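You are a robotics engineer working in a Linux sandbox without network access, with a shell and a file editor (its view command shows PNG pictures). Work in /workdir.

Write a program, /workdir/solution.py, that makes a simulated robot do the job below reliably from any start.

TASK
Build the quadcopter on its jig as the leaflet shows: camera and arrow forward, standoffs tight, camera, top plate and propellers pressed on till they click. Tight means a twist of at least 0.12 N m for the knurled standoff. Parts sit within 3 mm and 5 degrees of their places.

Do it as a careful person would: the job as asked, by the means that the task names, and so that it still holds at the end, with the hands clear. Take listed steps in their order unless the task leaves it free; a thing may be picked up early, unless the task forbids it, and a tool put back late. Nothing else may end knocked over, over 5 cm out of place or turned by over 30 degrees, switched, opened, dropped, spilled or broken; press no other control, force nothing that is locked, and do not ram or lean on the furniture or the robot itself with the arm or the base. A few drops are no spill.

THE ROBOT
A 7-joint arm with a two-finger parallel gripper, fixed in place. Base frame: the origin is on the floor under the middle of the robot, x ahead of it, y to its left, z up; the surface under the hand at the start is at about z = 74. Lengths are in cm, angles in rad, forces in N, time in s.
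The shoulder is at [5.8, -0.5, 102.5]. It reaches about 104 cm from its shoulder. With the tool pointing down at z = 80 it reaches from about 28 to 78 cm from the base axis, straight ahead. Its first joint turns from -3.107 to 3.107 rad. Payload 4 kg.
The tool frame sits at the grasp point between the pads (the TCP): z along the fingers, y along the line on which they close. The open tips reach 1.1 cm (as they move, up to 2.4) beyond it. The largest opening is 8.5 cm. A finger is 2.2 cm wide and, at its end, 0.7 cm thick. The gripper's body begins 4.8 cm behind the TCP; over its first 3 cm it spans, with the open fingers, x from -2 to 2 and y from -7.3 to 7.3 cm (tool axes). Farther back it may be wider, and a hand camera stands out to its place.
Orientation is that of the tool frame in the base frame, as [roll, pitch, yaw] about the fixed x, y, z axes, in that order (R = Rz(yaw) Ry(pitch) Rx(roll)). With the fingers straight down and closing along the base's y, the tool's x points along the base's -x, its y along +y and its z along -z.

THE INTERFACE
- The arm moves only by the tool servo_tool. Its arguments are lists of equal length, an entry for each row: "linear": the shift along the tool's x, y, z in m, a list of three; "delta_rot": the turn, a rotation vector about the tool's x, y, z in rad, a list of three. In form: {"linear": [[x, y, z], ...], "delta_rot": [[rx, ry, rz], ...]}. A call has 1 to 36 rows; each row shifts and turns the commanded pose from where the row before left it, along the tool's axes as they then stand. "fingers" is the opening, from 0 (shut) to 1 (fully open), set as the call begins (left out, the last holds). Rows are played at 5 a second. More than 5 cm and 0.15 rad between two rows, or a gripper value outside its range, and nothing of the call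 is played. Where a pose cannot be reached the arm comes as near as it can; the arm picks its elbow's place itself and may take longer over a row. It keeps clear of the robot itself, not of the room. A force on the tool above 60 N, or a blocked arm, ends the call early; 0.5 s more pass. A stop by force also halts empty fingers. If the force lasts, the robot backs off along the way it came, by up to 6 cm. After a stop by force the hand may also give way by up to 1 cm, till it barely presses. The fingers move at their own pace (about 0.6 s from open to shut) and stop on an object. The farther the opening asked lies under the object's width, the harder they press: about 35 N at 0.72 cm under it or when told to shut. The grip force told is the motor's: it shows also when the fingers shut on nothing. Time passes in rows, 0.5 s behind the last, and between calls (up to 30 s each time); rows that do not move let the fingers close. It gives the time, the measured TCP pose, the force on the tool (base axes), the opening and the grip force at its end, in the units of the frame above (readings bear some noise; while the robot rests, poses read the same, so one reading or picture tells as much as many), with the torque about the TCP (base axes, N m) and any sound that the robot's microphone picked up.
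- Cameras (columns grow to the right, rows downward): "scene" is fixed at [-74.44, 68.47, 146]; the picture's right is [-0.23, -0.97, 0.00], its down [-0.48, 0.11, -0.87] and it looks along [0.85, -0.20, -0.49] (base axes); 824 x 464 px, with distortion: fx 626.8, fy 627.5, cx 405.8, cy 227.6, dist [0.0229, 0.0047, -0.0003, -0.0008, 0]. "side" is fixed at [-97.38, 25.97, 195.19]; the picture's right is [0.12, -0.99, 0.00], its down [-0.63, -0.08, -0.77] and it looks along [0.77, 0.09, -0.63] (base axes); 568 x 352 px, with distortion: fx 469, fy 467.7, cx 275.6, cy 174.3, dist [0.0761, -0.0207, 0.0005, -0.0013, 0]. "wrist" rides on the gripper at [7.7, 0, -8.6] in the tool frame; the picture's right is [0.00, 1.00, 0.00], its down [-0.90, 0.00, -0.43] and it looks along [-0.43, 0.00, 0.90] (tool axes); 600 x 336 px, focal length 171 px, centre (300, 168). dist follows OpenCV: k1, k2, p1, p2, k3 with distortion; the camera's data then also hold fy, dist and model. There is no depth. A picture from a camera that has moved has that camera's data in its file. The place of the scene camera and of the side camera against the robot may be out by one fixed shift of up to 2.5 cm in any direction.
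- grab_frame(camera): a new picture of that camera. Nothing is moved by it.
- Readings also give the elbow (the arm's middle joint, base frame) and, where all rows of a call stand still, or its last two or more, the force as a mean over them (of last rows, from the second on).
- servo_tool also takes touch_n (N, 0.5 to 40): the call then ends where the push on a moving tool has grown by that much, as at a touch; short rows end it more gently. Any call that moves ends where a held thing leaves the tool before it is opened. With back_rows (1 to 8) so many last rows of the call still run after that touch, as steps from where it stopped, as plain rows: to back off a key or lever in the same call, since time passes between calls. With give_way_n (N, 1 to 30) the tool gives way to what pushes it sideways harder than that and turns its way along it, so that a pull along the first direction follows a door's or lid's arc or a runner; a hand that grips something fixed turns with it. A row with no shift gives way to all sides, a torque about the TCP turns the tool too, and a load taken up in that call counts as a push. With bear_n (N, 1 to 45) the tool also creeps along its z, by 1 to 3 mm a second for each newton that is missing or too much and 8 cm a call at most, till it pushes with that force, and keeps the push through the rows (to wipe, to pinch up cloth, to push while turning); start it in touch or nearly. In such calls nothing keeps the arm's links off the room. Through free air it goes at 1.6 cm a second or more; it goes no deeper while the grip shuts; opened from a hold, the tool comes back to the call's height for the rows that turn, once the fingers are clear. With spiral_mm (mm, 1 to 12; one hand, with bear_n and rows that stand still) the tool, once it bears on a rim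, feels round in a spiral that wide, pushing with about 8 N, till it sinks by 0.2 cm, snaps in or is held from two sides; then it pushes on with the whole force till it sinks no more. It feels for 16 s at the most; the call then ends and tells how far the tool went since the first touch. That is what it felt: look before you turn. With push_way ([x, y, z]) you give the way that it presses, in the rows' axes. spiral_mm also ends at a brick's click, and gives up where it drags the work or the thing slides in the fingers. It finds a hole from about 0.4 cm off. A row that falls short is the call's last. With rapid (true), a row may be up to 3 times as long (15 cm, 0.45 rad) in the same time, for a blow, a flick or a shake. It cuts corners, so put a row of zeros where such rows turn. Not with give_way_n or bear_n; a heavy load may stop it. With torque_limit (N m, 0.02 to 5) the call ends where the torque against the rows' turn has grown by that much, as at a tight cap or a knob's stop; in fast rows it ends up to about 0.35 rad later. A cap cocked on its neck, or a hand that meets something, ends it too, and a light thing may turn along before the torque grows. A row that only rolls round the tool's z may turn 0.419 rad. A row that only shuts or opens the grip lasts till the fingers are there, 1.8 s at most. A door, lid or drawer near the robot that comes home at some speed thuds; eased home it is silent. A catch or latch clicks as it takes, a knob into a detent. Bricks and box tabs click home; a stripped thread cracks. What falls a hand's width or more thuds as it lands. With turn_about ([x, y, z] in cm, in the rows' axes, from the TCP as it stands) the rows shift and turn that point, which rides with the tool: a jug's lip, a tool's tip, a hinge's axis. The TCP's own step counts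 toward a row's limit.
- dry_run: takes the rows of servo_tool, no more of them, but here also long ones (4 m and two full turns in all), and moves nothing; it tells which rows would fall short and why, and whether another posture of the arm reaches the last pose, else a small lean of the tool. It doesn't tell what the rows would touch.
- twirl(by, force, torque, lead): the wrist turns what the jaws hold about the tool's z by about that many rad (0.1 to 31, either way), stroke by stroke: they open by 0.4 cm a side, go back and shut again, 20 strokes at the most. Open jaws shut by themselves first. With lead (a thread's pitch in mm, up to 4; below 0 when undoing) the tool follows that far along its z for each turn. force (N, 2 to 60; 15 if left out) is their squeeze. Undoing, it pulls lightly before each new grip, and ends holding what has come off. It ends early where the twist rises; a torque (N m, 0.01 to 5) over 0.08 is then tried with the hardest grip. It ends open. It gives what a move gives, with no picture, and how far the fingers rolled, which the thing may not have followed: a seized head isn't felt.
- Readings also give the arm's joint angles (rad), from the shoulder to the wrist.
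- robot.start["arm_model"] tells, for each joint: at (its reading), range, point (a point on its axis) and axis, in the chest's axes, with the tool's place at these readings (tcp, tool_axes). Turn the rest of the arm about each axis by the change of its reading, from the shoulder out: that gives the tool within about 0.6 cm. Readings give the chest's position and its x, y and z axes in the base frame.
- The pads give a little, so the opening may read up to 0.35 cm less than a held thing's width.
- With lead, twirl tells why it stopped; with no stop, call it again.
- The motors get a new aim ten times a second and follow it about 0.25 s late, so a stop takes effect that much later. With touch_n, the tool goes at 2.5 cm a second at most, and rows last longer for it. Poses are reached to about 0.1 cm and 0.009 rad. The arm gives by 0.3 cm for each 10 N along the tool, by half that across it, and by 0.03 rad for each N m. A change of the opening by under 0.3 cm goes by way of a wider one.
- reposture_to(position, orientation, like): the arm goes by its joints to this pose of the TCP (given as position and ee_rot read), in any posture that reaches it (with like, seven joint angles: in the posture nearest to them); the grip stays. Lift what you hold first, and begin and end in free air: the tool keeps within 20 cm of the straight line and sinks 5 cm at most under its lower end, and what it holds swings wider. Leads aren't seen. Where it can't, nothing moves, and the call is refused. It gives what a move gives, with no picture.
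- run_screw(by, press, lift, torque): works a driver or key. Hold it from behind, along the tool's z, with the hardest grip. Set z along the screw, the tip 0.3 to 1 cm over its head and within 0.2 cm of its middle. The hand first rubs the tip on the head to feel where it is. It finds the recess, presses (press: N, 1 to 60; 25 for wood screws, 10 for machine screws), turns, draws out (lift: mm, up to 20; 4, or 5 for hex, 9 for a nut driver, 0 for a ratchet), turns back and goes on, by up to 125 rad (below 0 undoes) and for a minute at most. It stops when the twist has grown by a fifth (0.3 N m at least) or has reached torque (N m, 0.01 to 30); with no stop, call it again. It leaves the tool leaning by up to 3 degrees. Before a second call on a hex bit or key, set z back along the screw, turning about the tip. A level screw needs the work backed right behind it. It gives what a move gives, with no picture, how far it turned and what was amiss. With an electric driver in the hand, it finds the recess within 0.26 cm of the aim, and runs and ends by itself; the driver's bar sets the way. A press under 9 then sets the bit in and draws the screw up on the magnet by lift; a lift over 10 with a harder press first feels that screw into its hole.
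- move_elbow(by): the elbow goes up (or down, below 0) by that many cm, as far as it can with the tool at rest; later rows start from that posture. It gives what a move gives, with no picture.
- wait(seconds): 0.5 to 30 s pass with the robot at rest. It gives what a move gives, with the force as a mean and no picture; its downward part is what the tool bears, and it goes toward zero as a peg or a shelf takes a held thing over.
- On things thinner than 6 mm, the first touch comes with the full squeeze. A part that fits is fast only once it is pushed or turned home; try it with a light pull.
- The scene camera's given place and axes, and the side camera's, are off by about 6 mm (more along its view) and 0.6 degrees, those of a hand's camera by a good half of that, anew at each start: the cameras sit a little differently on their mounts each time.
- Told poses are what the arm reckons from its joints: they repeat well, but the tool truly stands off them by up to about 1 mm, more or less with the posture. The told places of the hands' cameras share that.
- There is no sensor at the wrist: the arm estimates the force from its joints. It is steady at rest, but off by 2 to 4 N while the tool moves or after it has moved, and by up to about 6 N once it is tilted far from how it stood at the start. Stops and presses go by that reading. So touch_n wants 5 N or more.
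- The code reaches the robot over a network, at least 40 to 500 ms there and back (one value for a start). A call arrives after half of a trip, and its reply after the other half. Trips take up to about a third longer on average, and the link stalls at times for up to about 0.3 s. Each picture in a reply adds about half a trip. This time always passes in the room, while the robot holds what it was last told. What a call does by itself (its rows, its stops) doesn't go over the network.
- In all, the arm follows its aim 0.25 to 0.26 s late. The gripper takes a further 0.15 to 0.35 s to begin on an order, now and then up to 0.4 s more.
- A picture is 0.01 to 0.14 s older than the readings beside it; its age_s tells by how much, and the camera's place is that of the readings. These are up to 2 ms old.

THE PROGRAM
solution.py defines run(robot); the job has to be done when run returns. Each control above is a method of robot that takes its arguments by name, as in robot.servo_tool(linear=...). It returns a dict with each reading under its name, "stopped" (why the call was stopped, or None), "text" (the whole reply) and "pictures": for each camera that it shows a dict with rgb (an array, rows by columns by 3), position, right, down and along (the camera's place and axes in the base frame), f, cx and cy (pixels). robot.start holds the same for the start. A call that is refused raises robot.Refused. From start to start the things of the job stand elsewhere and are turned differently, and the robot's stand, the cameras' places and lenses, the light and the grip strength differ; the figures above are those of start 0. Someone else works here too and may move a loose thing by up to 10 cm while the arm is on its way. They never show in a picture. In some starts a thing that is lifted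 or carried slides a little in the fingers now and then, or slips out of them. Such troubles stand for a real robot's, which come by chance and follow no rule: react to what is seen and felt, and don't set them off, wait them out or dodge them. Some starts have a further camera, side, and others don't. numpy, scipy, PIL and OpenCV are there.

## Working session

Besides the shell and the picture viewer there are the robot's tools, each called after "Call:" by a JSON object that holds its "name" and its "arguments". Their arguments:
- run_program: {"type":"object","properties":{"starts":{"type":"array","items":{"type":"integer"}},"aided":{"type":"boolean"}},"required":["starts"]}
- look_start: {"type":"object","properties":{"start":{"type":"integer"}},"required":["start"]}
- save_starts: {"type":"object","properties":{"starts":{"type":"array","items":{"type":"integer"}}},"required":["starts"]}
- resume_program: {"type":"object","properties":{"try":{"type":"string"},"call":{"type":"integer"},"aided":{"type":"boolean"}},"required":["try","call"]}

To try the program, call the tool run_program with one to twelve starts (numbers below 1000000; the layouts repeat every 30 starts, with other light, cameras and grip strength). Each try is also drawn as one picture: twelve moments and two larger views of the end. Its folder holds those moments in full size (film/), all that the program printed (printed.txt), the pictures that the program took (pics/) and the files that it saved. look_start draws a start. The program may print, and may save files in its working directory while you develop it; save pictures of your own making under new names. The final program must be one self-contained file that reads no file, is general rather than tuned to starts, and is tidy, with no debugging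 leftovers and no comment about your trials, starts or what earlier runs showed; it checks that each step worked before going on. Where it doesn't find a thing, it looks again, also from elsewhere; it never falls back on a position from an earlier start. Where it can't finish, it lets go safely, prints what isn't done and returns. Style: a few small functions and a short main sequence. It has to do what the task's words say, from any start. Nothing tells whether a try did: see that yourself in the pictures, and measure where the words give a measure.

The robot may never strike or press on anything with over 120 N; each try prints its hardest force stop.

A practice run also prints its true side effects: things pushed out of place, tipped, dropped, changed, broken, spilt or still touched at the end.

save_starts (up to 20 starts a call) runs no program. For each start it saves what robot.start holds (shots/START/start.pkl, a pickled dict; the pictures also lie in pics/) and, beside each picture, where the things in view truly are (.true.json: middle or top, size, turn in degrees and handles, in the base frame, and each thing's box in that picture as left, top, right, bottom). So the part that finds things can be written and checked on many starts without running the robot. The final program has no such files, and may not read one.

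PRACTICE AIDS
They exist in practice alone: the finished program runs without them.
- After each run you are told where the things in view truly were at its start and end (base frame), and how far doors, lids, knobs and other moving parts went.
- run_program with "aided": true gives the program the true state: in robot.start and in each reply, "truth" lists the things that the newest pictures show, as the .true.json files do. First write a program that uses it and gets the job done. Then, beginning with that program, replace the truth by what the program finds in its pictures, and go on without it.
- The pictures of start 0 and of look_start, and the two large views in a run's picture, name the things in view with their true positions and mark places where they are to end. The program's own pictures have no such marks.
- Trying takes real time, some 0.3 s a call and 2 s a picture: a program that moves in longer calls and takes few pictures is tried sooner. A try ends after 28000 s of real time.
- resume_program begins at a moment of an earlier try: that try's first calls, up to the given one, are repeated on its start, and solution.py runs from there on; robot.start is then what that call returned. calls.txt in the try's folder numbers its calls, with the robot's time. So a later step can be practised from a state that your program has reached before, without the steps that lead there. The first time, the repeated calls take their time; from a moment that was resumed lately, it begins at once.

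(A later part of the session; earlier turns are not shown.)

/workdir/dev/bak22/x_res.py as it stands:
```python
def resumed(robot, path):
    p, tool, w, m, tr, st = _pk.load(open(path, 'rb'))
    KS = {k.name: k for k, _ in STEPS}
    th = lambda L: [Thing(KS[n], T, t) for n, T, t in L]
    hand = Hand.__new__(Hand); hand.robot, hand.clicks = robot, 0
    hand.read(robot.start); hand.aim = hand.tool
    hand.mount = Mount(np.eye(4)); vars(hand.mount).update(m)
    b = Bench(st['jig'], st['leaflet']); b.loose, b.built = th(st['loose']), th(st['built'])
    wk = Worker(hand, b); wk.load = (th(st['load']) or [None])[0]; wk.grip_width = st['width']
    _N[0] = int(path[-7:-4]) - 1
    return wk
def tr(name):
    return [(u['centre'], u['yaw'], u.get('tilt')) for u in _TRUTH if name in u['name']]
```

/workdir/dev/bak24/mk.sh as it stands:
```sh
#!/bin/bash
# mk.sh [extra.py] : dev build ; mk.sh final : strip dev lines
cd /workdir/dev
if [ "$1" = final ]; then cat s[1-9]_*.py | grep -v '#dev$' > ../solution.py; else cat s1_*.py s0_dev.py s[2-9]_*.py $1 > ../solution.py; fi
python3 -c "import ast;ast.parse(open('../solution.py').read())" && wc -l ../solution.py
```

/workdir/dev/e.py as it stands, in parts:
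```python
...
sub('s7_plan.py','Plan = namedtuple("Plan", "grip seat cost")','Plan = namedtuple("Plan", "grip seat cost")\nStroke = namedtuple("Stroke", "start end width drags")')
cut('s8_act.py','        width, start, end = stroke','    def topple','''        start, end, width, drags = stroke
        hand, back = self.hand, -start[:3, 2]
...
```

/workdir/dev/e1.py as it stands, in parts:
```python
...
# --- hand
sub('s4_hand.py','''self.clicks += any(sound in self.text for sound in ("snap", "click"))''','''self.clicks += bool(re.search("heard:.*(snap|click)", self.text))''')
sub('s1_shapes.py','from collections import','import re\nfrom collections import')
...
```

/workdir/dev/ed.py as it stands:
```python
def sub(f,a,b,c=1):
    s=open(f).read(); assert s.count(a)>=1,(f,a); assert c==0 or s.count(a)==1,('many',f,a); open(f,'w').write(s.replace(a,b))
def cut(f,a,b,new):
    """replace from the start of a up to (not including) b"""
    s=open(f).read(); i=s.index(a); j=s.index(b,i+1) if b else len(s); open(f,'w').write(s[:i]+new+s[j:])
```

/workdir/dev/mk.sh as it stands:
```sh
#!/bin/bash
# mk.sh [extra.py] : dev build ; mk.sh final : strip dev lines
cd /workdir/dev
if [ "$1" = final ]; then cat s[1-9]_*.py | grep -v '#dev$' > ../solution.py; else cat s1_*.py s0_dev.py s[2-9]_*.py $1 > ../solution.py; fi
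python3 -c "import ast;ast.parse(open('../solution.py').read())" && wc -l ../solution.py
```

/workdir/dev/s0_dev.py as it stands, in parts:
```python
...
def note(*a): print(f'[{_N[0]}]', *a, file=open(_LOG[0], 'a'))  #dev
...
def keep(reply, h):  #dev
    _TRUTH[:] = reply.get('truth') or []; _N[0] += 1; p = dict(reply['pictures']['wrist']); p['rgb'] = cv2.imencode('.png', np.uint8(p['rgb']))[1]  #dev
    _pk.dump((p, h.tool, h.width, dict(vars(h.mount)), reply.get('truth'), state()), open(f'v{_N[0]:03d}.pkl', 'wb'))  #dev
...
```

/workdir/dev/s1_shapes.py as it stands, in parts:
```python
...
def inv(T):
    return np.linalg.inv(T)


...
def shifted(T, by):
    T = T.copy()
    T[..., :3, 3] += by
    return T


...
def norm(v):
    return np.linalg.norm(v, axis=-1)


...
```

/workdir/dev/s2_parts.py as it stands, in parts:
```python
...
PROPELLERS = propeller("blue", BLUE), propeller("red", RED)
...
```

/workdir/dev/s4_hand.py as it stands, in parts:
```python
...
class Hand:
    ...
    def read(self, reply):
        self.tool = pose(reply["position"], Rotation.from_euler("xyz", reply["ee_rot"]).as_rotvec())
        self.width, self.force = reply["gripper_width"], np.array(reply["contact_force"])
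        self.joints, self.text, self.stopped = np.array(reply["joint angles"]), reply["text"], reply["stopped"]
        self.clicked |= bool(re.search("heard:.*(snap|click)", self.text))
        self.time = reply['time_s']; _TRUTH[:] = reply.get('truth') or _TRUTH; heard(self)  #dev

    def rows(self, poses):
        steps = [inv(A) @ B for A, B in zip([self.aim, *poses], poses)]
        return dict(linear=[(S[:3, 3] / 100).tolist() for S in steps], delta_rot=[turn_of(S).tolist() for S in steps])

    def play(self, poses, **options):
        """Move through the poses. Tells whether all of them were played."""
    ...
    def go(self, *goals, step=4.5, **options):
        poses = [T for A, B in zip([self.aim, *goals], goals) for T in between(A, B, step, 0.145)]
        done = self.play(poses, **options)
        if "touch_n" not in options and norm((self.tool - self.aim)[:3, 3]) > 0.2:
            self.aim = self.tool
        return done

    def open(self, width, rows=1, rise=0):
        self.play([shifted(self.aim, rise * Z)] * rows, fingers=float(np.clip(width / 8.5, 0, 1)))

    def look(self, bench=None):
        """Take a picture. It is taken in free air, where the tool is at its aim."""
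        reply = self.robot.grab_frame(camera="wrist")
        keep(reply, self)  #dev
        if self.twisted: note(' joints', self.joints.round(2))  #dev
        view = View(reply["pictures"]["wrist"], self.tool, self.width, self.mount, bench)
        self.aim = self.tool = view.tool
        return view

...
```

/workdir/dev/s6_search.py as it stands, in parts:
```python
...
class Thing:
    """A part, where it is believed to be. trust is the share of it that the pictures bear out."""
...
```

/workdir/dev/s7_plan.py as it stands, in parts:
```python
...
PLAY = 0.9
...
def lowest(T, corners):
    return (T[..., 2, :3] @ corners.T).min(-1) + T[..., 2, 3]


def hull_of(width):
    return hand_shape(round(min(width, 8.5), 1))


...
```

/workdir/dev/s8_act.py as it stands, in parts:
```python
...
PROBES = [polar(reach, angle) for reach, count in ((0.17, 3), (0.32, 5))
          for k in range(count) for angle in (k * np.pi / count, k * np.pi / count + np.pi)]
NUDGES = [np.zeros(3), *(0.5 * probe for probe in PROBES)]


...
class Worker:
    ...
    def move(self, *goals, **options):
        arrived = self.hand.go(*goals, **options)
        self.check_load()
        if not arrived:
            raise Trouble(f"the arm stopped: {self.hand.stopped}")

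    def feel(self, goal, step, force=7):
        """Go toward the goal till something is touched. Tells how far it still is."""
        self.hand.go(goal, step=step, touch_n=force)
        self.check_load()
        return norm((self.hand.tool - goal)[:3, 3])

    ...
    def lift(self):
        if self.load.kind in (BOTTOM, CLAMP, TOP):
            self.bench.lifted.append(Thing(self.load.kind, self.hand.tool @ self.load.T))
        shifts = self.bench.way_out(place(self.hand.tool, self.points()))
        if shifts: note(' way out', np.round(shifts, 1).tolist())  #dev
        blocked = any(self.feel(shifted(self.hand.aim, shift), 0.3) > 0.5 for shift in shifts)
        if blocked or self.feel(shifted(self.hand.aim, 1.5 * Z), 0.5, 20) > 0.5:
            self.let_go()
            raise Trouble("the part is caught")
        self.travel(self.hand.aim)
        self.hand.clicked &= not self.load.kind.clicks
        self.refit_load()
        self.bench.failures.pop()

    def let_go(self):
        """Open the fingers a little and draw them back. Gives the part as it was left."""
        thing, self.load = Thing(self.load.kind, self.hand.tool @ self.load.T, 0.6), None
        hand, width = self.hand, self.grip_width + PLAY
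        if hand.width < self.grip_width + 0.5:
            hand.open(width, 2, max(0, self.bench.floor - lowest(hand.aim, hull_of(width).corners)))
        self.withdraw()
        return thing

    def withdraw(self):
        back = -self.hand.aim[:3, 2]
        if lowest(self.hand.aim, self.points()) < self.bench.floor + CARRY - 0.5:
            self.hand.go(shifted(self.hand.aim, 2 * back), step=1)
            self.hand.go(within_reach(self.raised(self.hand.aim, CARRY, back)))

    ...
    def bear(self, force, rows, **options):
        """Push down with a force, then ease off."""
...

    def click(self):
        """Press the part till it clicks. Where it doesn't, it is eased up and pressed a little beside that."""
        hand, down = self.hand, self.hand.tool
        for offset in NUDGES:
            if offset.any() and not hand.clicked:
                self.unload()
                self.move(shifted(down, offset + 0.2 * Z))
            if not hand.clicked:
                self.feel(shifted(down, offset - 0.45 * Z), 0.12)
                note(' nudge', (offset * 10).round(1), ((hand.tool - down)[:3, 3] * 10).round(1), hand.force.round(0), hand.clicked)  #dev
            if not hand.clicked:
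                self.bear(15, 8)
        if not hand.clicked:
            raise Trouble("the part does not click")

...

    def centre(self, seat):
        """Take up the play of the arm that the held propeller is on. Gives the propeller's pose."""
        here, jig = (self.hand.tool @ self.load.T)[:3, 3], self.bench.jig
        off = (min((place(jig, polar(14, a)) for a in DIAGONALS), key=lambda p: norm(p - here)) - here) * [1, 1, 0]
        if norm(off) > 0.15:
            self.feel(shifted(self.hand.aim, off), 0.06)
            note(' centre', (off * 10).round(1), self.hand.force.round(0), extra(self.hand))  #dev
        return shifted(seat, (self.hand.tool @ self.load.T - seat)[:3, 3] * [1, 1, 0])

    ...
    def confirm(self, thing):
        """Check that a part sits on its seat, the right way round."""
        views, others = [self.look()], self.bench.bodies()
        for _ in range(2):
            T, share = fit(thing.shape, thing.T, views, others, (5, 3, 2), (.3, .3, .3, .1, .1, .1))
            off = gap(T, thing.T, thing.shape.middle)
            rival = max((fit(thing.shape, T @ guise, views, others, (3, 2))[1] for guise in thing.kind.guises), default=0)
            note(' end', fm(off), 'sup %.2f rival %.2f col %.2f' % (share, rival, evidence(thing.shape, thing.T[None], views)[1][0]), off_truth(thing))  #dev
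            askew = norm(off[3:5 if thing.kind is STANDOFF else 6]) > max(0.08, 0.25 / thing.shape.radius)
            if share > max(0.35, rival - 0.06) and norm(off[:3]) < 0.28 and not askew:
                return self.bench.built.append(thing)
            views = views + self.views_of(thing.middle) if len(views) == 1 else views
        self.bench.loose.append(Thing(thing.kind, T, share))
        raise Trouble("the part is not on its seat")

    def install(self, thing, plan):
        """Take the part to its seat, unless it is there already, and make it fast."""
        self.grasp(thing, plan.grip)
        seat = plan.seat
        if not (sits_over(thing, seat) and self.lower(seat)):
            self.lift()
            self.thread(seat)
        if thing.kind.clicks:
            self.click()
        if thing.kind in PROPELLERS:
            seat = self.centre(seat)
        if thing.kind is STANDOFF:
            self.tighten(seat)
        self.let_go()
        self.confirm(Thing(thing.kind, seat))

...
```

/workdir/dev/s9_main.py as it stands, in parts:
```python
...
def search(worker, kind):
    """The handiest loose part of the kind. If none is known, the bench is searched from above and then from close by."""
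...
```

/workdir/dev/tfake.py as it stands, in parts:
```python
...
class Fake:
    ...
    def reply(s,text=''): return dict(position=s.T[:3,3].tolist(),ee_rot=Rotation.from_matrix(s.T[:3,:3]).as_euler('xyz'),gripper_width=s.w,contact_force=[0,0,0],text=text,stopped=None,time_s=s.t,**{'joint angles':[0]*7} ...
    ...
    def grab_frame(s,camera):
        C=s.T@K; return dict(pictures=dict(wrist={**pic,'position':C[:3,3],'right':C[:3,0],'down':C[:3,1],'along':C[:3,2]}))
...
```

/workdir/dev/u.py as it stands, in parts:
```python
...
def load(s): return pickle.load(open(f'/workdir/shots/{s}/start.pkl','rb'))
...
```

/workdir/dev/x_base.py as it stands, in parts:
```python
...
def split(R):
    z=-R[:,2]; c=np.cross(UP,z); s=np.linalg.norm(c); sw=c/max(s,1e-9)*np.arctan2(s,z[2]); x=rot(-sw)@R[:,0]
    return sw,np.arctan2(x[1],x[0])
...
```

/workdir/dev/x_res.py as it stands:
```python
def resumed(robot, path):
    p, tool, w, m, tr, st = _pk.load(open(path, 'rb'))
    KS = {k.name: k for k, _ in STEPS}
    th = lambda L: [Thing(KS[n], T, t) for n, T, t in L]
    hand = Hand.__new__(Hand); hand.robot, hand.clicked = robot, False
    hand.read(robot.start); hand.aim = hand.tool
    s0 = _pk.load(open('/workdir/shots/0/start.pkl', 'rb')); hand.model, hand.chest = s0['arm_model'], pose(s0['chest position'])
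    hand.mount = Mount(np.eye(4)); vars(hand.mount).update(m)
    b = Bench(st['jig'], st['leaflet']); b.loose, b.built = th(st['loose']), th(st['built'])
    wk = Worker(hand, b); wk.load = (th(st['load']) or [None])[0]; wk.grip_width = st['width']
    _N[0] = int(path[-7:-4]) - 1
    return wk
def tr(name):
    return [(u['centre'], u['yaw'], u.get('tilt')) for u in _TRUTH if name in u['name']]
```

```bash
cd /workdir/runs; cat */log.txt | grep -o "~ heard: [a-z, ]*" | sed 's/ t $//' | sort | uniq -c; grep -B3 -A3 "heard:.*pop" 0{17,21,22,24,25}*/log.txt | cut -c1-170 | head -90
```

```text
     17 ~ heard: pop
    258 ~ heard: snap
     10 ~ heard: thud
      1 ~ heard: thud, thud, thud, thud
017_start0/log.txt-[143]  pressed [0.3 0.2 2.1 0.1 -0.0 -0.3]
017_start0/log.txt-[143]   ~ heard: snap t 1435.2
017_start0/log.txt-[143]  bear 25 {} [-7. -5. 25.] heard: snap
017_start0/log.txt:[143]   ~ heard: pop t 1435.9
017_start0/log.txt-[143]  pressed [0.6 0.4 2.1 0.4 -0.3 -0.3]
017_start0/log.txt-[144]  end [0.9 1.3 3.9 3.6 -1.1 2.7] sup 0.66 rival 0.73 col 0.65 T(0 -1 2 t0)
017_start0/log.txt-[147]  end [0.1 -0.2 1.8 1.7 -0.8 0.1] sup 0.75 rival 0.70 col 0.65 T(0 -1 2 t0)
--
017_start13/log.txt-[134]  down [0.9 -0.3 2.0 -0.4 -0.0 -0.3] [-0. -2.  2.] stopped in row 6: TOUCH
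017_start13/log.txt-[134]   ~ heard: snap t 1361.9
017_start13/log.txt-[134]  bear 15 {} [-4. -0. 16.] heard: snap
017_start13/log.txt:[134]   ~ heard: pop t 1362.7
017_start13/log.txt-[134]  pressed [0.3 -0.0 1.3 -0.1 -0.2 -0.3]
017_start13/log.txt-[135]  end [1.1 0.6 3.9 1.1 -2.7 0.9] sup 0.68 rival 0.78 col 0.68 T(-0 -0 2 t0)
017_start13/log.txt-[138]  end [-0.1 0.2 2.0 -0.5 -1.7 -0.7] sup 0.75 rival 0.69 col 0.67 T(-0 -0 2 t0)
--
017_start13/log.txt-[168]  held [1.1 -0.1 -2.0 1.4 -2.4 -0.0] sup 0.77 w 1.80 T(-1 -1 -2 t3)
017_start13/log.txt-[168]   ~ heard: snap t 1502.2
017_start13/log.txt-[168]  down [-0.0 0.9 0.8 0.4 0.3 0.1] [2. 0. 3.] heard: snap
017_start13/log.txt:[168]   ~ heard: pop t 1504.0
017_start13/log.txt-[169]  end [0.8 1.3 3.5 4.4 2.6 0.5] sup 0.80 rival 0.84 col 0.88 T(-2 -2 -2 t0)
017_start13/log.txt-[172]  end [-1.3 -1.4 -1.5 0.4 0.5 -0.4] sup 0.90 rival 0.78 col 0.87 T(-2 -2 -2 t0)
017_start13/log.txt-[172] == red propeller t 1512 cpu 69
--
021_start1/log.txt-[241]  down [0.3 -0.3 1.1 0.1 -0.0 0.5] [-2. -1.  1.] stopped in row 7: TOUCH
021_start1/log.txt-[241]   ~ heard: snap t 2130.5
021_start1/log.txt-[241]  bear 15 {} [-6. -4. 16.] heard: snap
021_start1/log.txt:[241]   ~ heard: pop t 2131.5
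021_start1/log.txt-[241]  pressed [0.1 -0.3 0.2 0.3 -0.3 0.5]
021_start1/log.txt-[241]   ~ heard: snap t 2133.4
021_start1/log.txt-[242]  end [1.1 0.8 2.5 2.2 -1.9 -0.1] sup 0.60 rival 0.75 col 0.58 T(-0 0 1 t0)
--
021_start27/log.txt-[147]  down [0.1 -0.0 3.6 0.0 0.1 0.2] [ 0.  1. -3.] stopped in row 6: TOUCH
021_start27/log.txt-[147]   ~ heard: snap t 1538.9
021_start27/log.txt-[147]  bear 20 {'spiral_mm': 3} [-1. -1.  0.] the tool went since the first touch: [-0.05, 0.01, -0.04] / heard: snap / stopped in row 3: it sank and 
021_start27/log.txt:[147]   ~ heard: pop t 1539.8
021_start27/log.txt-[147]  after [0.4 0.6 1.4 0.9 -1.1 0.0]
021_start27/log.txt-[148]  end [1.0 1.8 2.8 3.5 -0.7 1.2] sup 0.69 rival 0.84 col 0.66 T(0 -0 -0 t0)
021_start27/log.txt-[151]  end [0.3 0.5 0.6 1.0 -2.3 0.0] sup 0.78 rival 0.73 col 0.73 T(0 -0 -0 t0)
--
024_start31/log.txt-[125]  bear 15 {} [-5. -1. 14.] 
024_start31/log.txt-[125]   ~ heard: snap t 1445.6
024_start31/log.txt-[125]  pressed [0.1 0.6 0.8 0.4 -0.3 0.2]
024_start31/log.txt:[125]   ~ heard: pop t 1447.8
024_start31/log.txt-[126]  end [0.8 1.4 3.4 3.2 -1.4 0.8] sup 0.67 rival 0.86 col 0.69 
024_start31/log.txt-[129]  end [0.2 0.5 2.2 1.6 -1.0 0.6] sup 0.76 rival 0.70 col 0.73 
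024_start31/log.txt-[129] == speed controller t 1458 cpu 62
--
024_start34/log.txt-[123]   ~ heard: snap t 1331.7
024_start34/log.txt-[123]  bear 25 {} [-6.  2. 25.] heard: snap
024_start34/log.txt-[123]  pressed [0.4 0.2 1.4 -0.2 -0.5 0.2]
024_start34/log.txt:[123]   ~ heard: pop t 1334.9
024_start34/log.txt-[124]  end [1.0 0.2 2.1 0.3 -1.6 1.3] sup 0.69 rival 0.78 col 0.70 
024_start34/log.txt-[127]  end [0.6 0.1 1.5 -0.5 -1.3 0.5] sup 0.77 rival 0.71 col 0.69 
024_start34/log.txt-[127] == speed controller t 1342 cpu 66
--
024_start34/log.txt-[187]   ~ heard: snap t 1597.4
024_start34/log.txt-[187]  down [0.1 0.3 -0.8 0.4 -0.1 -0.3] [-1. -1.  3.] heard: snap
024_start34/log.txt-[187]  centre [ 1.1  1.6 -0. ] [-2. -3.  3.] 
024_start34/log.txt:[187]   ~ heard: pop t 1600.1
024_start34/log.txt-[188]  end [1.0 -0.1 -0.5 1.3 -0.8 -0.5] sup 0.74 rival 0.72 col 0.61 
--
024_start37/log.txt-[256]  held [0.0 0.0 -0.0 0.5 0.5 0.0] sup 0.75 w 1.81 
024_start37/log.txt-[256]   ~ heard: snap t 2042.5
024_start37/log.txt-[256]  down [-0.0 -0.1 -1.6 0.0 0.3 0.0] [0. 0. 2.] heard: snap
024_start37/log.txt:[256]   ~ heard: pop t 2044.9
024_start37/log.txt:[256]  centre [-4.8 -0.5 -0. ] [2. 1. 3.] heard: pop
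024_start37/log.txt-[257]  end [0.0 0.0 -1.0 -0.2 3.4 1.7] sup 0.81 rival 0.80 col 0.76 
024_start37/log.txt-[257] == red propeller t 2049 cpu 126
024_start37/log.txt-[260]  seat [0.1 1.6 -0.4 0.0 0.0 1.2] sup 0.75
--
024_start49/log.txt-[181]  pressed [-0.5 0.0 -2.0 0.1 -0.0 0.2]
024_start49/log.txt-[181]   ~ heard: snap t 1746.5
024_start49/log.txt-[181]  bear 25 {} [-6.  3. 25.] heard: snap
024_start49/log.txt:[181]   ~ heard: pop t 1747.4
024_start49/log.txt-[181]  pressed [-0.1 -0.2 -2.0 0.1 -0.1 0.2]
024_start49/log.txt-[182]  end [0.4 0.4 -1.5 1.9 -0.7 0.3] sup 0.71 rival 0.73 col 0.67 
024_start49/log.txt-[182] == blue propeller t 1752 cpu 85
--
025_start38/log.txt-[249]  held [0.2 0.0 -0.1 0.1 -0.5 0.2] sup 0.85 w 1.77 
025_start38/log.txt-[249]   ~ heard: snap t 1937.3
025_start38/log.txt-[249]  down [0.2 -0.1 -0.8 -0.2 0.4 -0.0] [-0.  0.  3.] heard: snap
025_start38/log.txt:[249]   ~ heard: pop t 1938.7
025_start38/log.txt-[250]  end [-0.4 0.2 -1.0 0.6 0.6 -0.2] sup 0.90 rival 0.87 col 0.86 
025_start38/log.txt-[250] == red propeller t 1940 cpu 121
025_start38/log.txt-[253]  seat [-2.0 -1.9 -0.2 0.0 0.0 1.6] sup 0.89
--
025_start43/log.txt-[170]  bear 15 {} [-4.  1. 15.] 
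025_start43/log.txt-[170]   ~ heard: snap t 1792.0
025_start43/log.txt-[170]  pressed [-0.2 -0.6 0.3 0.0 -0.7 -0.4]
```

```bash
cd /workdir/runs; python3 - <<'EOF'
import glob,re
for f in sorted(glob.glob('*/log.txt')):
    L=open(f).read().split('\n'); part=''
    for i,l in enumerate(L):
        if '== ' in l: part=l.split('== ')[1].split(' t ')[0]
        if '~ heard: pop' in l:
            t=float(l.split()[-1]); calls=[c.split() for c in open(f.replace('log.txt','calls.txt'))]
            k=next((n for n,c in enumerate(calls) if abs(float(c[1])-t)<.06),None)
            nxt=next((n for n in range(k,len(calls)) if calls[n][3]=='grab_frame'),None) if k is not None else None
            prev=[m for m in L[max(0,i-6):i] if 'snap t' in m]
            again=[m for m in L[i:i+5] if 'snap t' in m]
            print(f.split('/')[0],part,'pop call',k and calls[k][0],'calls to next picture',nxt and nxt-k,'since snap %.1f'%(t-float(prev[-1].split()[-1])) if prev else '', 'AGAIN' if again else '', '|', L[i-1][6:70])
EOF
sed -n 1,5p 024_start31/calls.txt; ls 030_start31
```

```text
014_start2 red propeller pop call 735 calls to next picture 3 since snap 2.0  |  down [0.3 0.1 -0.9 -0.0 0.4 -0.1] [2. 1. 4.] heard: snap
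017_start0 camera pop call 507 calls to next picture 4 since snap 0.7  |  bear 25 {} [-7. -5. 25.] heard: snap
017_start13 camera pop call 458 calls to next picture 4 since snap 0.8  |  bear 15 {} [-4. -0. 16.] heard: snap
017_start13 blue propeller pop call 571 calls to next picture 3 since snap 1.8  |  down [-0.0 0.9 0.8 0.4 0.3 0.1] [2. 0. 3.] heard: snap
021_start1 camera pop call 860 calls to next picture 4 since snap 1.0 AGAIN |  bear 15 {} [-6. -4. 16.] heard: snap
021_start27 camera pop call 529 calls to next picture 4 since snap 0.9  |  bear 20 {'spiral_mm': 3} [-1. -1.  0.] the tool went since the 
024_start31 camera pop call 436 calls to next picture 3 since snap 2.2  |  pressed [0.1 0.6 0.8 0.4 -0.3 0.2]
024_start34 camera pop call 421 calls to next picture 3 since snap 3.2  |  pressed [0.4 0.2 1.4 -0.2 -0.5 0.2]
024_start34 red propeller pop call 639 calls to next picture 3 since snap 2.7  |  centre [ 1.1  1.6 -0. ] [-2. -3.  3.] 
024_start37 blue propeller pop call 806 calls to next picture 4 since snap 2.4  |  down [-0.0 -0.1 -1.6 0.0 0.3 0.0] [0. 0. 2.] heard: snap
024_start49 red propeller pop call 642 calls to next picture 4 since snap 0.9  |  bear 25 {} [-6.  3. 25.] heard: snap
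025_start38 blue propeller pop call 878 calls to next picture 3 since snap 1.4  |  down [0.2 -0.1 -0.8 -0.2 0.4 -0.0] [-0.  0.  3.] heard: snap
025_start43 camera pop call 607 calls to next picture 3 since snap 2.2  |  pressed [-0.2 -0.6 0.3 0.0 -0.7 -0.4]
027_start31  pop call 604 calls to next picture 2 since snap 3.3 AGAIN |   ~ heard: snap t 1697.4
027_start31  pop call 616 calls to next picture 2 since snap 3.3  |   ~ heard: snap t 1710.5
029_start31  pop call 608 calls to next picture None since snap 1.2  |   ~ heard: snap t 1707.6
030_start31  pop call 626 calls to next picture None since snap 1.0  |  bear 15 {} [-10.  -2.  15.] heard: snap
1 7.2 s reposture_to
2 8.2 s servo_tool
3 8.5 s grab_frame
4 11.6 s servo_tool
5 11.9 s grab_frame
calls.txt
film
film.png
log.txt
printed.txt
solution.py
```

```bash
cd /workdir/runs; for r in 027 028 029; do echo $r; cat ${r}_start31/log.txt; done; tail -32 027_start31/calls.txt | tr '\n' ';'; echo; tail -16 029_start31/calls.txt | tr '\n' ';'
```

```text
027
[171]   ~ heard: snap t 1697.4
[172]   ~ heard: pop t 1700.7
[175]   ~ heard: snap t 1710.5
[176]   ~ heard: pop t 1713.8
028
029
[168]   ~ heard: snap t 1707.6
[168]   ~ heard: pop t 1708.8
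593 1688.9 s servo_tool;594 1689.2 s grab_frame;595 1690.8 s servo_tool;596 1692.2 s servo_tool;597 1692.6 s grab_frame;598 1694.1 s servo_tool;599 1695.5 s servo_tool;600 1695.8 s grab_frame;601 1697.4 s servo_tool;602 1698.8 s servo_tool;603 1699.1 s grab_frame;604 1700.7 s servo_tool;605 1702.1 s servo_tool;606 1702.4 s grab_frame;607 1703.9 s servo_tool;608 1705.4 s servo_tool;609 1705.7 s grab_frame;610 1707.2 s servo_tool;611 1708.7 s servo_tool;612 1709.0 s grab_frame;613 1710.5 s servo_tool;614 1712.0 s servo_tool;615 1712.2 s grab_frame;616 1713.8 s servo_tool;617 1715.2 s servo_tool;618 1715.5 s grab_frame;619 1717.1 s servo_tool;620 1718.5 s servo_tool;621 1718.8 s grab_frame;622 1720.3 s servo_tool;623 1721.8 s servo_tool;624 1722.1 s grab_frame;
593 1688.9 s servo_tool;594 1689.9 s servo_tool;595 1691.0 s servo_tool;596 1692.2 s servo_tool;597 1694.2 s servo_tool;598 1695.6 s servo_tool;599 1696.6 s servo_tool;600 1697.6 s servo_tool;601 1699.6 s servo_tool;602 1701.0 s servo_tool;603 1702.0 s servo_tool;604 1703.2 s servo_tool;605 1705.2 s servo_tool;606 1706.6 s servo_tool;607 1707.6 s servo_tool;608 1708.8 s servo_tool;cat: 028_start31/log.txt: No such file or directory
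```

```bash
cd /workdir/dev; cat > x_b.py <<'EOF'
class Spy:
    def __init__(s, robot): s.r = robot; s.start = robot.start; s.Refused = robot.Refused; s.tag = ''; s.p0 = np.array(robot.start['position']); s.fast = False
    def __getattr__(s, name):
        def f(**k):
            r = getattr(s.r, name)(**k); snd = [l[7:] for l in r['text'].split('\n') if l.startswith('heard')]
            for x in ' '.join(snd).replace(',', ' ').split(): s.fast = {'snap': True, 'pop': False}.get(x, s.fast)
            if 'position' in r:
                print('%-8s %.1f' % (s.tag, r['time_s']), ((np.array(r['position']) - s.p0) * 10).round(1), 'F', r['contact_force'], 'M', r['ft_torque'], 'w', r['gripper_width'], r['grip_force'], snd or '', file=open('spy.txt', 'a'))
            else:
                print('%-8s pic' % s.tag, snd or '', [(u['name'][:5], u['centre'], u.get('tilt')) for u in r.get('truth', []) if any(k in u['name'] for k in ('bottom', 'red motor'))][::2], file=open('spy.txt', 'a'))
            return r
        return f
EOF
cat > x_a.py <<'EOF'
def run(robot):
    cv2.setNumThreads(1); robot = Spy(robot)
    w = resumed(robot, '/workdir/runs/024_start31/v169.pkl'); h = w.hand
    def pic(): keep(robot.grab_frame(camera='wrist'), h)
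    def step(d, n=1, rest=2):
        for _ in range(n): h.go(shifted(h.aim, np.array(d, float)), step=0.1); h.play([h.aim] * rest)
    robot.tag = 'ease'
    for k in range(3):
        if not robot.fast: step(0.25 * Z, 1, 3)
    robot.tag = 'rest'; h.play([h.aim] * 15)
    robot.tag = 'open'; h.open(2.7, 3); h.play([h.aim] * 10); pic()
    robot.tag = 'close'; h.open(1.55, 4); h.play([h.aim] * 5)
    robot.tag = 'lift'; step(0.25 * Z, 4); pic()
    robot.tag = 'lower'; step(-0.25 * Z, 4); pic()
    robot.tag = 'hard'; h.open(0, 4)
    robot.tag = 'push'; step(-0.25 * Z, 3)
    robot.tag = 'lift'; step(0.25 * Z, 7); pic()
EOF
./mk.sh "x_res.py x_b.py x_a.py"
```

```text
2152 ../solution.py
```

Call:
{"name": "resume_program", "arguments": {"try": "024_start31", "call": 593, "aided": true}}

```text
start 31: the program ran to its end; ended at 1761 s after 52 calls; force stops 0; side effects: quad prop2 is still touched; picture: runs/031_start31/film.png
truly, at the start (base frame, cm): studded bottom plate middle [80.3, 12.8, 77.9], turned 131.0 degrees; red motor arm middle [30.3, 44.3, 77.1], turned 163.0 degrees; blue motor arm middle [35.1, 50.3, 77.1], turned 135.0 degrees; red motor arm middle [35.0, 25.2, 75.6], turned 133.0 degrees; blue motor arm middle [48.2, 33.5, 76.2], turned -163.0 degrees; clamp plate middle [68.6, 2.0, 76.6], turned 167.0 degrees; blue speed controller board middle [58.1, 10.8, 75.6], turned -45.0 degrees; green flight controller board middle [64.2, 4.8, 75.9], turned -32.0 degrees; knurled standoff middle [50.5, 48.5, 75.6], turned -80.0 degrees; knurled standoff middle [35.2, 57.1, 76.1], turned 34.0 degrees; knurled standoff middle [21.2, 64.7, 75.6], turned -20.0 degrees; knurled standoff middle [30.4, 72.6, 75.6], turned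 -42.0 degrees; orange nose camera middle [53.9, 6.9, 75.1], turned 24.0 degrees; antenna top plate middle [70.1, -5.3, 74.9], turned -1.0 degrees; red propeller middle [9.0, 56.2, 74.8], turned -124.0 degrees; blue propeller middle [45.3, 12.0, 74.9], turned -15.0 degrees
truly, at the end (base frame, cm): studded bottom plate middle [50.7, 29.5, 79.3], turned 135.0 degrees; red motor arm middle [42.3, 29.5, 78.6], turned -179.0 degrees; blue motor arm middle [50.8, 21.1, 78.7], turned -89.0 degrees; red motor arm middle [59.3, 29.6, 79.0], turned 1.0 degrees; blue motor arm middle [50.7, 38.1, 78.8], turned 90.0 degrees; clamp plate middle [49.9, 28.6, 78.7], turned -45.0 degrees; blue speed controller board middle [51.1, 29.8, 78.3], turned -45.0 degrees; green flight controller board middle [50.8, 29.5, 79.2], turned -45.0 degrees; knurled standoff middle [50.7, 25.0, 79.5], turned 146.0 degrees; knurled standoff middle [55.2, 29.5, 79.6], turned -128.0 degrees; knurled standoff middle [50.8, 34.0, 79.5], turned 22.0 degrees; knurled standoff middle [46.2, 29.6, 79.4], turned -135.0 degrees; orange nose camera middle [46.4, 25.2, 79.0], turned -45.0 degrees; antenna top plate middle [50.7, 29.5, 82.0], turned -45.0 degrees; red propeller middle [9.0, 56.2, 74.8], turned -124.0 degrees; blue propeller middle [45.3, 12.0, 74.9], turned -15.0 degrees
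```

```bash
cd /workdir/runs; cat $(ls -d 03*_start31 | tail -1)/spy.txt
```

```text
ease     1690.3 [0.  0.  0.1] F [-4.0, -1.2, 8.2] M [-0.11, -0.06, -0.08] w 1.76 24.9 
ease     1691.7 [0.  0.  0.1] F [-4.0, -1.2, 8.1] M [-0.1, -0.06, -0.09] w 1.76 25.5 
ease     1693.1 [ 0.  -0.1  0.1] F [-2.6, -0.3, 4.2] M [-0.07, -0.15, -0.09] w 1.76 25.4 
ease     1694.5 [ 0.  -0.1  0.1] F [-2.7, -0.3, 4.1] M [-0.07, -0.14, -0.08] w 1.76 24.8 
ease     1696.0 [-0.2 -0.5  0.1] F [-2.1, 0.3, 1.5] M [-0.1, -0.16, -0.08] w 1.76 24.8 
ease     1697.4 [-0.2 -0.9  0. ] F [-1.9, 0.2, 1.3] M [-0.05, -0.15, -0.08] w 1.76 25.1 
rest     1701.3 [-0.2 -0.9  0. ] F [-1.9, 0.3, 1.3] M [-0.08, -0.17, -0.09] w 1.76 24.4 
open     1703.2 [-0.5 -1.8 -0.8] F [-2.1, 0.9, -1.5] M [-0.17, -0.17, -0.02] w 2.68 0.0 ['snap']
open     1706.0 [-0.5 -1.6 -0.8] F [-2.3, 1.0, -1.7] M [-0.17, -0.19, 0.0] w 2.68 0.1 
open     pic  [('studd', [50.8, 29.5, 79.0], 0), ('red m', [59.3, 29.5, 78.4], 0)]
close    1708.4 [ 0.1 -1.6  0.8] F [-1.7, 0.1, 0.4] M [-0.19, -0.19, 0.0] w 1.76 3.9 
close    1710.2 [ 0.1 -1.5  0.8] F [-1.7, 0.0, 0.3] M [-0.19, -0.18, 0.01] w 1.76 4.0 
lift     1711.7 [-0.4 -1.4  0.8] F [-0.6, 0.8, -3.1] M [-0.23, -0.18, -0.03] w 1.76 4.1 
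lift     1712.9 [-0.4 -1.4  0.9] F [-1.7, 0.9, -4.1] M [-0.23, -0.17, -0.02] w 1.76 3.7 
lift     1714.3 [-0.5 -1.3  3.8] F [-3.0, 1.6, -5.5] M [-0.37, -0.27, 0.1] w 1.76 3.5 
lift     1715.5 [-0.4 -1.4  3.6] F [-3.3, 1.9, -5.0] M [-0.37, -0.31, 0.08] w 1.76 3.5 
lift     1716.9 [-0.5 -1.5  5.1] F [-3.2, 2.0, -4.5] M [-0.31, -0.32, 0.01] w 1.76 2.9 
lift     1718.1 [-0.7 -1.5  5.7] F [-3.1, 1.8, -4.6] M [-0.25, -0.31, 0.0] w 1.76 3.4 
lift     1719.5 [-0.8 -1.4  8.2] F [-3.4, 1.5, -4.2] M [-0.27, -0.33, -0.01] w 1.76 3.5 
lift     1720.7 [-0.7 -1.5  8. ] F [-3.1, 1.6, -3.9] M [-0.29, -0.3, 0.0] w 1.76 4.3 
lift     pic  [('studd', [50.7, 29.5, 79.3], 1), ('red m', [59.2, 29.6, 79.0], 1)]
lower    1722.6 [-0.7 -1.5  6.1] F [-2.2, 1.6, -2.0] M [-0.31, -0.3, 0.03] w 1.76 4.1 
lower    1723.8 [-0.5 -1.5  5.4] F [-2.4, 1.6, -1.9] M [-0.3, -0.28, 0.03] w 1.76 3.6 
lower    1725.2 [-0.5 -1.4  3.4] F [-2.5, 1.6, -2.2] M [-0.35, -0.35, -0.01] w 1.76 3.2 
lower    1726.4 [-0.6 -1.3  3.7] F [-2.6, 1.4, -2.4] M [-0.3, -0.37, -0.01] w 1.76 3.9 
lower    1727.8 [-0.3 -1.2  0.9] F [-2.8, 1.9, -2.2] M [-0.37, -0.37, 0.04] w 1.76 3.6 
lower    1729.0 [-0.3 -1.2  0.9] F [-2.7, 2.1, -2.3] M [-0.39, -0.38, 0.04] w 1.76 2.9 
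lower    1730.5 [-0.3 -1.2  0.9] F [-4.3, 1.3, 2.0] M [-0.43, -0.34, 0.05] w 1.76 4.0 
lower    1731.7 [-0.3 -1.2  0.9] F [-4.2, 1.3, 2.0] M [-0.43, -0.36, 0.04] w 1.76 3.5 
lower    pic  [('studd', [50.7, 29.6, 79.0], 0), ('red m', [59.3, 29.6, 78.4], 0)]
hard     1734.2 [-0.3 -1.1  0.9] F [-2.6, 0.7, 1.9] M [-0.45, -0.37, 0.03] w 1.76 24.5 
push     1735.6 [-0.2 -1.1  0.8] F [-5.1, 0.2, 5.0] M [-0.47, -0.32, 0.01] w 1.76 24.6 
push     1736.8 [-0.2 -1.   0.8] F [-4.9, 0.2, 5.0] M [-0.45, -0.28, 0.02] w 1.76 24.6 
push     1738.2 [-0.1 -0.9  0.8] F [-4.8, -0.6, 7.4] M [-0.43, -0.3, 0.05] w 1.76 24.7 
push     1739.4 [ 0.  -0.8  0.8] F [-4.6, -0.4, 7.2] M [-0.45, -0.29, 0.06] w 1.76 24.2 
push     1740.8 [ 0.  -0.7  0.8] F [-5.1, 0.1, 10.8] M [-0.49, -0.27, 0.03] w 1.76 24.4 
push     1742.0 [ 0.1 -0.7  0.8] F [-4.9, 0.1, 10.7] M [-0.47, -0.27, 0.04] w 1.76 24.4 
lift     1743.4 [ 0.1 -0.7  0.7] F [-3.8, 0.4, 8.0] M [-0.43, -0.27, 0.03] w 1.76 24.5 
lift     1744.6 [ 0.2 -0.7  0.7] F [-3.7, 0.6, 8.1] M [-0.44, -0.26, 0.04] w 1.76 24.9 
lift     1746.0 [ 0.2 -0.7  0.7] F [-2.6, 1.2, 4.1] M [-0.39, -0.39, 0.05] w 1.76 24.5 
lift     1747.3 [ 0.2 -0.7  0.7] F [-2.7, 1.2, 4.0] M [-0.39, -0.38, 0.03] w 1.76 24.8 
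lift     1748.7 [ 0.1 -0.7  0.8] F [-1.1, 1.9, 1.9] M [-0.32, -0.41, 0.05] w 1.76 24.6 
lift     1749.9 [ 0.1 -0.7  0.8] F [-1.2, 1.9, 2.0] M [-0.36, -0.42, 0.05] w 1.76 24.4 
lift     1751.3 [-0.4 -1.   0.8] F [-1.8, 2.2, -2.2] M [-0.41, -0.46, 0.03] w 1.76 24.3 
lift     1752.5 [-0.4 -0.9  0.8] F [-2.9, 1.9, -3.2] M [-0.42, -0.45, 0.02] w 1.76 24.7 
lift     1753.9 [-0.5 -1.4  3.9] F [-2.3, 2.9, -4.4] M [-0.47, -0.47, 0.05] w 1.76 24.4 
lift     1755.2 [-0.4 -1.6  3.5] F [-1.7, 3.6, -3.6] M [-0.52, -0.52, 0.05] w 1.76 24.6 
lift     1756.6 [-1.1 -1.1  5.9] F [-3.7, 2.4, -5.4] M [-0.44, -0.61, 0.0] w 1.76 24.5 
lift     1757.8 [-0.9 -1.3  5.8] F [-4.1, 2.5, -5.0] M [-0.47, -0.59, 0.01] w 1.76 24.7 
lift     1759.2 [-0.7 -1.1  7.4] F [-4.3, 2.6, -5.2] M [-0.5, -0.67, -0.04] w 1.76 24.4 
lift     1760.5 [-0.7 -1.   7.6] F [-4.3, 2.5, -5.0] M [-0.5, -0.65, -0.05] w 1.76 24.4 
lift     pic  [('studd', [50.7, 29.5, 79.3], 1), ('red m', [59.3, 29.6, 79.0], 1)]
```

```bash
cd /workdir/dev; python3 - <<'EOF'
from ed import *
sub('s4_hand.py','''        self.clicked |= bool(re.search("heard:.*(snap|click)", self.text))
''','''        self.listen(self.text)
''')
sub('s4_hand.py','''    def rows(self, poses):''','''    def listen(self, text):
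        """A part clicks as it takes, and pops if it comes loose again."""
        for sound in re.findall("snap|click|pop", " ".join(re.findall("heard:.*", text))):
            self.clicked = sound != "pop"

    def rows(self, poses):''')
sub('s4_hand.py','''        keep(reply, self)  #dev
''','''        self.listen(reply["text"])
        if 'heard' in reply['text']: note('  ~ heard in picture', reply['text'][-60:])  #dev
        keep(reply, self)  #dev
''')
sub('s8_act.py','''        self.hand.clicked &= not self.load.kind.clicks
''','')
sub('s8_act.py','''NUDGES = [np.zeros(3), *(0.5 * probe for probe in PROBES)]
''','')
cut('s8_act.py','    def click(self):','    def centre(self','''    def press(self, goal):
        """Push the held part down, first gently, unless it has clicked."""
        if not self.hand.clicked:
            self.feel(shifted(goal, -0.45 * Z), 0.12)
            note(' press', ((self.hand.tool - goal)[:3, 3] * 10).round(1), self.hand.force.round(0), self.hand.clicked)  #dev
        if not self.hand.clicked:
            self.bear(15, 8)

    def secure(self):
        """Open the fingers. While the part isn't fast then, take it anew and press it a little beside where it was."""
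        hand, down = self.hand, self.hand.tool
        for probe in PROBES:
            self.loosen()
            if hand.clicked:
                return
            note(' not fast', (probe * 5).round(1))  #dev
            hand.play([shifted(hand.aim, 0.8 * Z)] * 3)
            hand.aim = hand.tool
            self.move(down)
            hand.open(0, 3)
            if not hand.clicked:
                self.move(shifted(down, 0.2 * Z), shifted(down, 0.5 * probe + 0.2 * Z))
            self.press(shifted(down, 0.5 * probe))

''')
cut('s8_act.py','    def let_go(self):','    def withdraw(self','''    def loosen(self):
        hand, width = self.hand, self.grip_width + PLAY
        if hand.width < self.grip_width + 0.5:
            hand.open(width, 2, max(0, self.bench.floor - lowest(hand.aim, hull_of(width).corners)))

    def let_go(self):
        """Open the fingers a little and draw them back. Gives the part as it was left."""
        thing, self.load = Thing(self.load.kind, self.hand.tool @ self.load.T, 0.6), None
        self.loosen()
        self.withdraw()
        return thing

''')
sub('s8_act.py','''            self.click()
        if thing.kind in PROPELLERS:
            seat = self.centre(seat)
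''','''            self.press(self.hand.tool)
            seat = self.centre(seat) if thing.kind in PROPELLERS else seat
            self.secure()
''')
sub('s8_act.py','''        """Check that a part sits on its seat, the right way round."""
''','''        """Check that a part sits on its seat, the right way round and fast."""
''')
sub('s8_act.py','''            if share > max(0.35, rival - 0.06) and norm(off[:3]) < 0.28 and not askew:
''','''            fast = self.hand.clicked or not thing.kind.clicks
            if fast and share > max(0.35, rival - 0.06) and norm(off[:3]) < 0.28 and not askew:
''')
EOF
grep -n "def install" -A20 s8_act.py
cat > x_a.py <<'EOF'
def run(robot):
    cv2.setNumThreads(1); robot = Spy(robot)
    w = resumed(robot, '/workdir/runs/024_start31/v169.pkl'); h = w.hand; b = w.bench
    seat = b.airframe[len(b.built)].T
    h.aim = shifted(h.tool, -0.12 * Z)
    w.load.T = inv(h.tool) @ shifted(seat, (h.tool - seat)[:3, 3] * [1, 1, 0] - 0.1 * Z)
    robot.tag = 'centre'; seat = w.centre(seat)
    robot.tag = 'secure'; w.secure(); print(h.clicked)
    robot.tag = 'check'; h.play([shifted(h.aim, 0.2 * Z)] * 3); h.open(1.55, 4); h.go(shifted(h.aim, 0.9 * Z), step=0.1); keep(robot.grab_frame(camera='wrist'), h)
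    h.go(shifted(h.aim, -0.9 * Z), step=0.1); w.loosen() if 0 else h.open(2.7, 2); w.let_go()
EOF
./mk.sh "x_res.py x_b.py x_a.py"
```

```text
450:    def install(self, thing, plan):
451-        """Take the part to its seat, unless it is there already, and make it fast."""
452-        self.grasp(thing, plan.grip)
453-        seat = plan.seat
454-        if not (sits_over(thing, seat) and self.lower(seat)):
455-            self.lift()
456-            self.thread(seat)
457-        if thing.kind.clicks:
458-            self.press(self.hand.tool)
459-            seat = self.centre(seat) if thing.kind in PROPELLERS else seat
460-            self.secure()
461-        if thing.kind is STANDOFF:
462-            self.tighten(seat)
463-        self.let_go()
464-        self.confirm(Thing(thing.kind, seat))
465-
466-    def find_seat(self, seat, carriers):
467-        """Move a seat to where the part that carries it is: the airframe has some play."""
468-        carrier = min((t for t in self.bench.built if t.kind in carriers), key=lambda t: norm(t.middle - seat.middle))
469-        views = self.views_of(seat.middle)
470-        T, share = fit(carrier.shape, carrier.T, views, self.bench.bodies(carrier), (4, 3, 2), (.05, .05, .05, 1e-4, 1e-4, .05))
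2155 ../solution.py
```

Call:
{"name": "resume_program", "arguments": {"try": "024_start31", "call": 593, "aided": true}}

```text
start 31: the program ran to its end; ended at 1918 s after 137 calls; force stops 0; side effects: none; picture: runs/032_start31/film.png
truly, at the start (base frame, cm): studded bottom plate middle [80.3, 12.8, 77.9], turned 131.0 degrees; red motor arm middle [30.3, 44.3, 77.1], turned 163.0 degrees; blue motor arm middle [35.1, 50.3, 77.1], turned 135.0 degrees; red motor arm middle [35.0, 25.2, 75.6], turned 133.0 degrees; blue motor arm middle [48.2, 33.5, 76.2], turned -163.0 degrees; clamp plate middle [68.6, 2.0, 76.6], turned 167.0 degrees; blue speed controller board middle [58.1, 10.8, 75.6], turned -45.0 degrees; green flight controller board middle [64.2, 4.8, 75.9], turned -32.0 degrees; knurled standoff middle [50.5, 48.5, 75.6], turned -80.0 degrees; knurled standoff middle [35.2, 57.1, 76.1], turned 34.0 degrees; knurled standoff middle [21.2, 64.7, 75.6], turned -20.0 degrees; knurled standoff middle [30.4, 72.6, 75.6], turned -42.0 degrees; orange nose camera middle [53.9, 6.9, 75.1], turned 24.0 degrees; antenna top plate middle [70.1, -5.3, 74.9], turned -1.0 degrees; red propeller middle [9.0, 56.2, 74.8], turned -124.0 degrees; blue propeller middle [45.3, 12.0, 74.9], turned -15.0 degrees
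truly, at the end (base frame, cm): studded bottom plate middle [50.8, 29.5, 79.0], turned 135.0 degrees; red motor arm middle [42.3, 29.5, 78.4], turned -179.0 degrees; blue motor arm middle [50.8, 21.1, 78.4], turned -89.0 degrees; red motor arm middle [59.3, 29.6, 78.4], turned 1.0 degrees; blue motor arm middle [50.7, 38.1, 78.4], turned 90.0 degrees; clamp plate middle [49.9, 28.6, 78.4], turned -45.0 degrees; blue speed controller board middle [51.1, 29.8, 78.0], turned -45.0 degrees; green flight controller board middle [50.8, 29.5, 78.8], turned -45.0 degrees; knurled standoff middle [50.8, 25.0, 79.1], turned 146.0 degrees; knurled standoff middle [55.3, 29.5, 79.1], turned -128.0 degrees; knurled standoff middle [50.8, 34.0, 79.1], turned 23.0 degrees; knurled standoff middle [46.3, 29.6, 79.1], turned -135.0 degrees; orange nose camera middle [46.4, 25.2, 78.8], turned -46.0 degrees; antenna top plate middle [50.8, 29.5, 81.7], turned -45.0 degrees; red propeller middle [9.0, 56.2, 74.8], turned -124.0 degrees; blue propeller middle [45.3, 12.0, 74.9], turned -15.0 degrees
False
```

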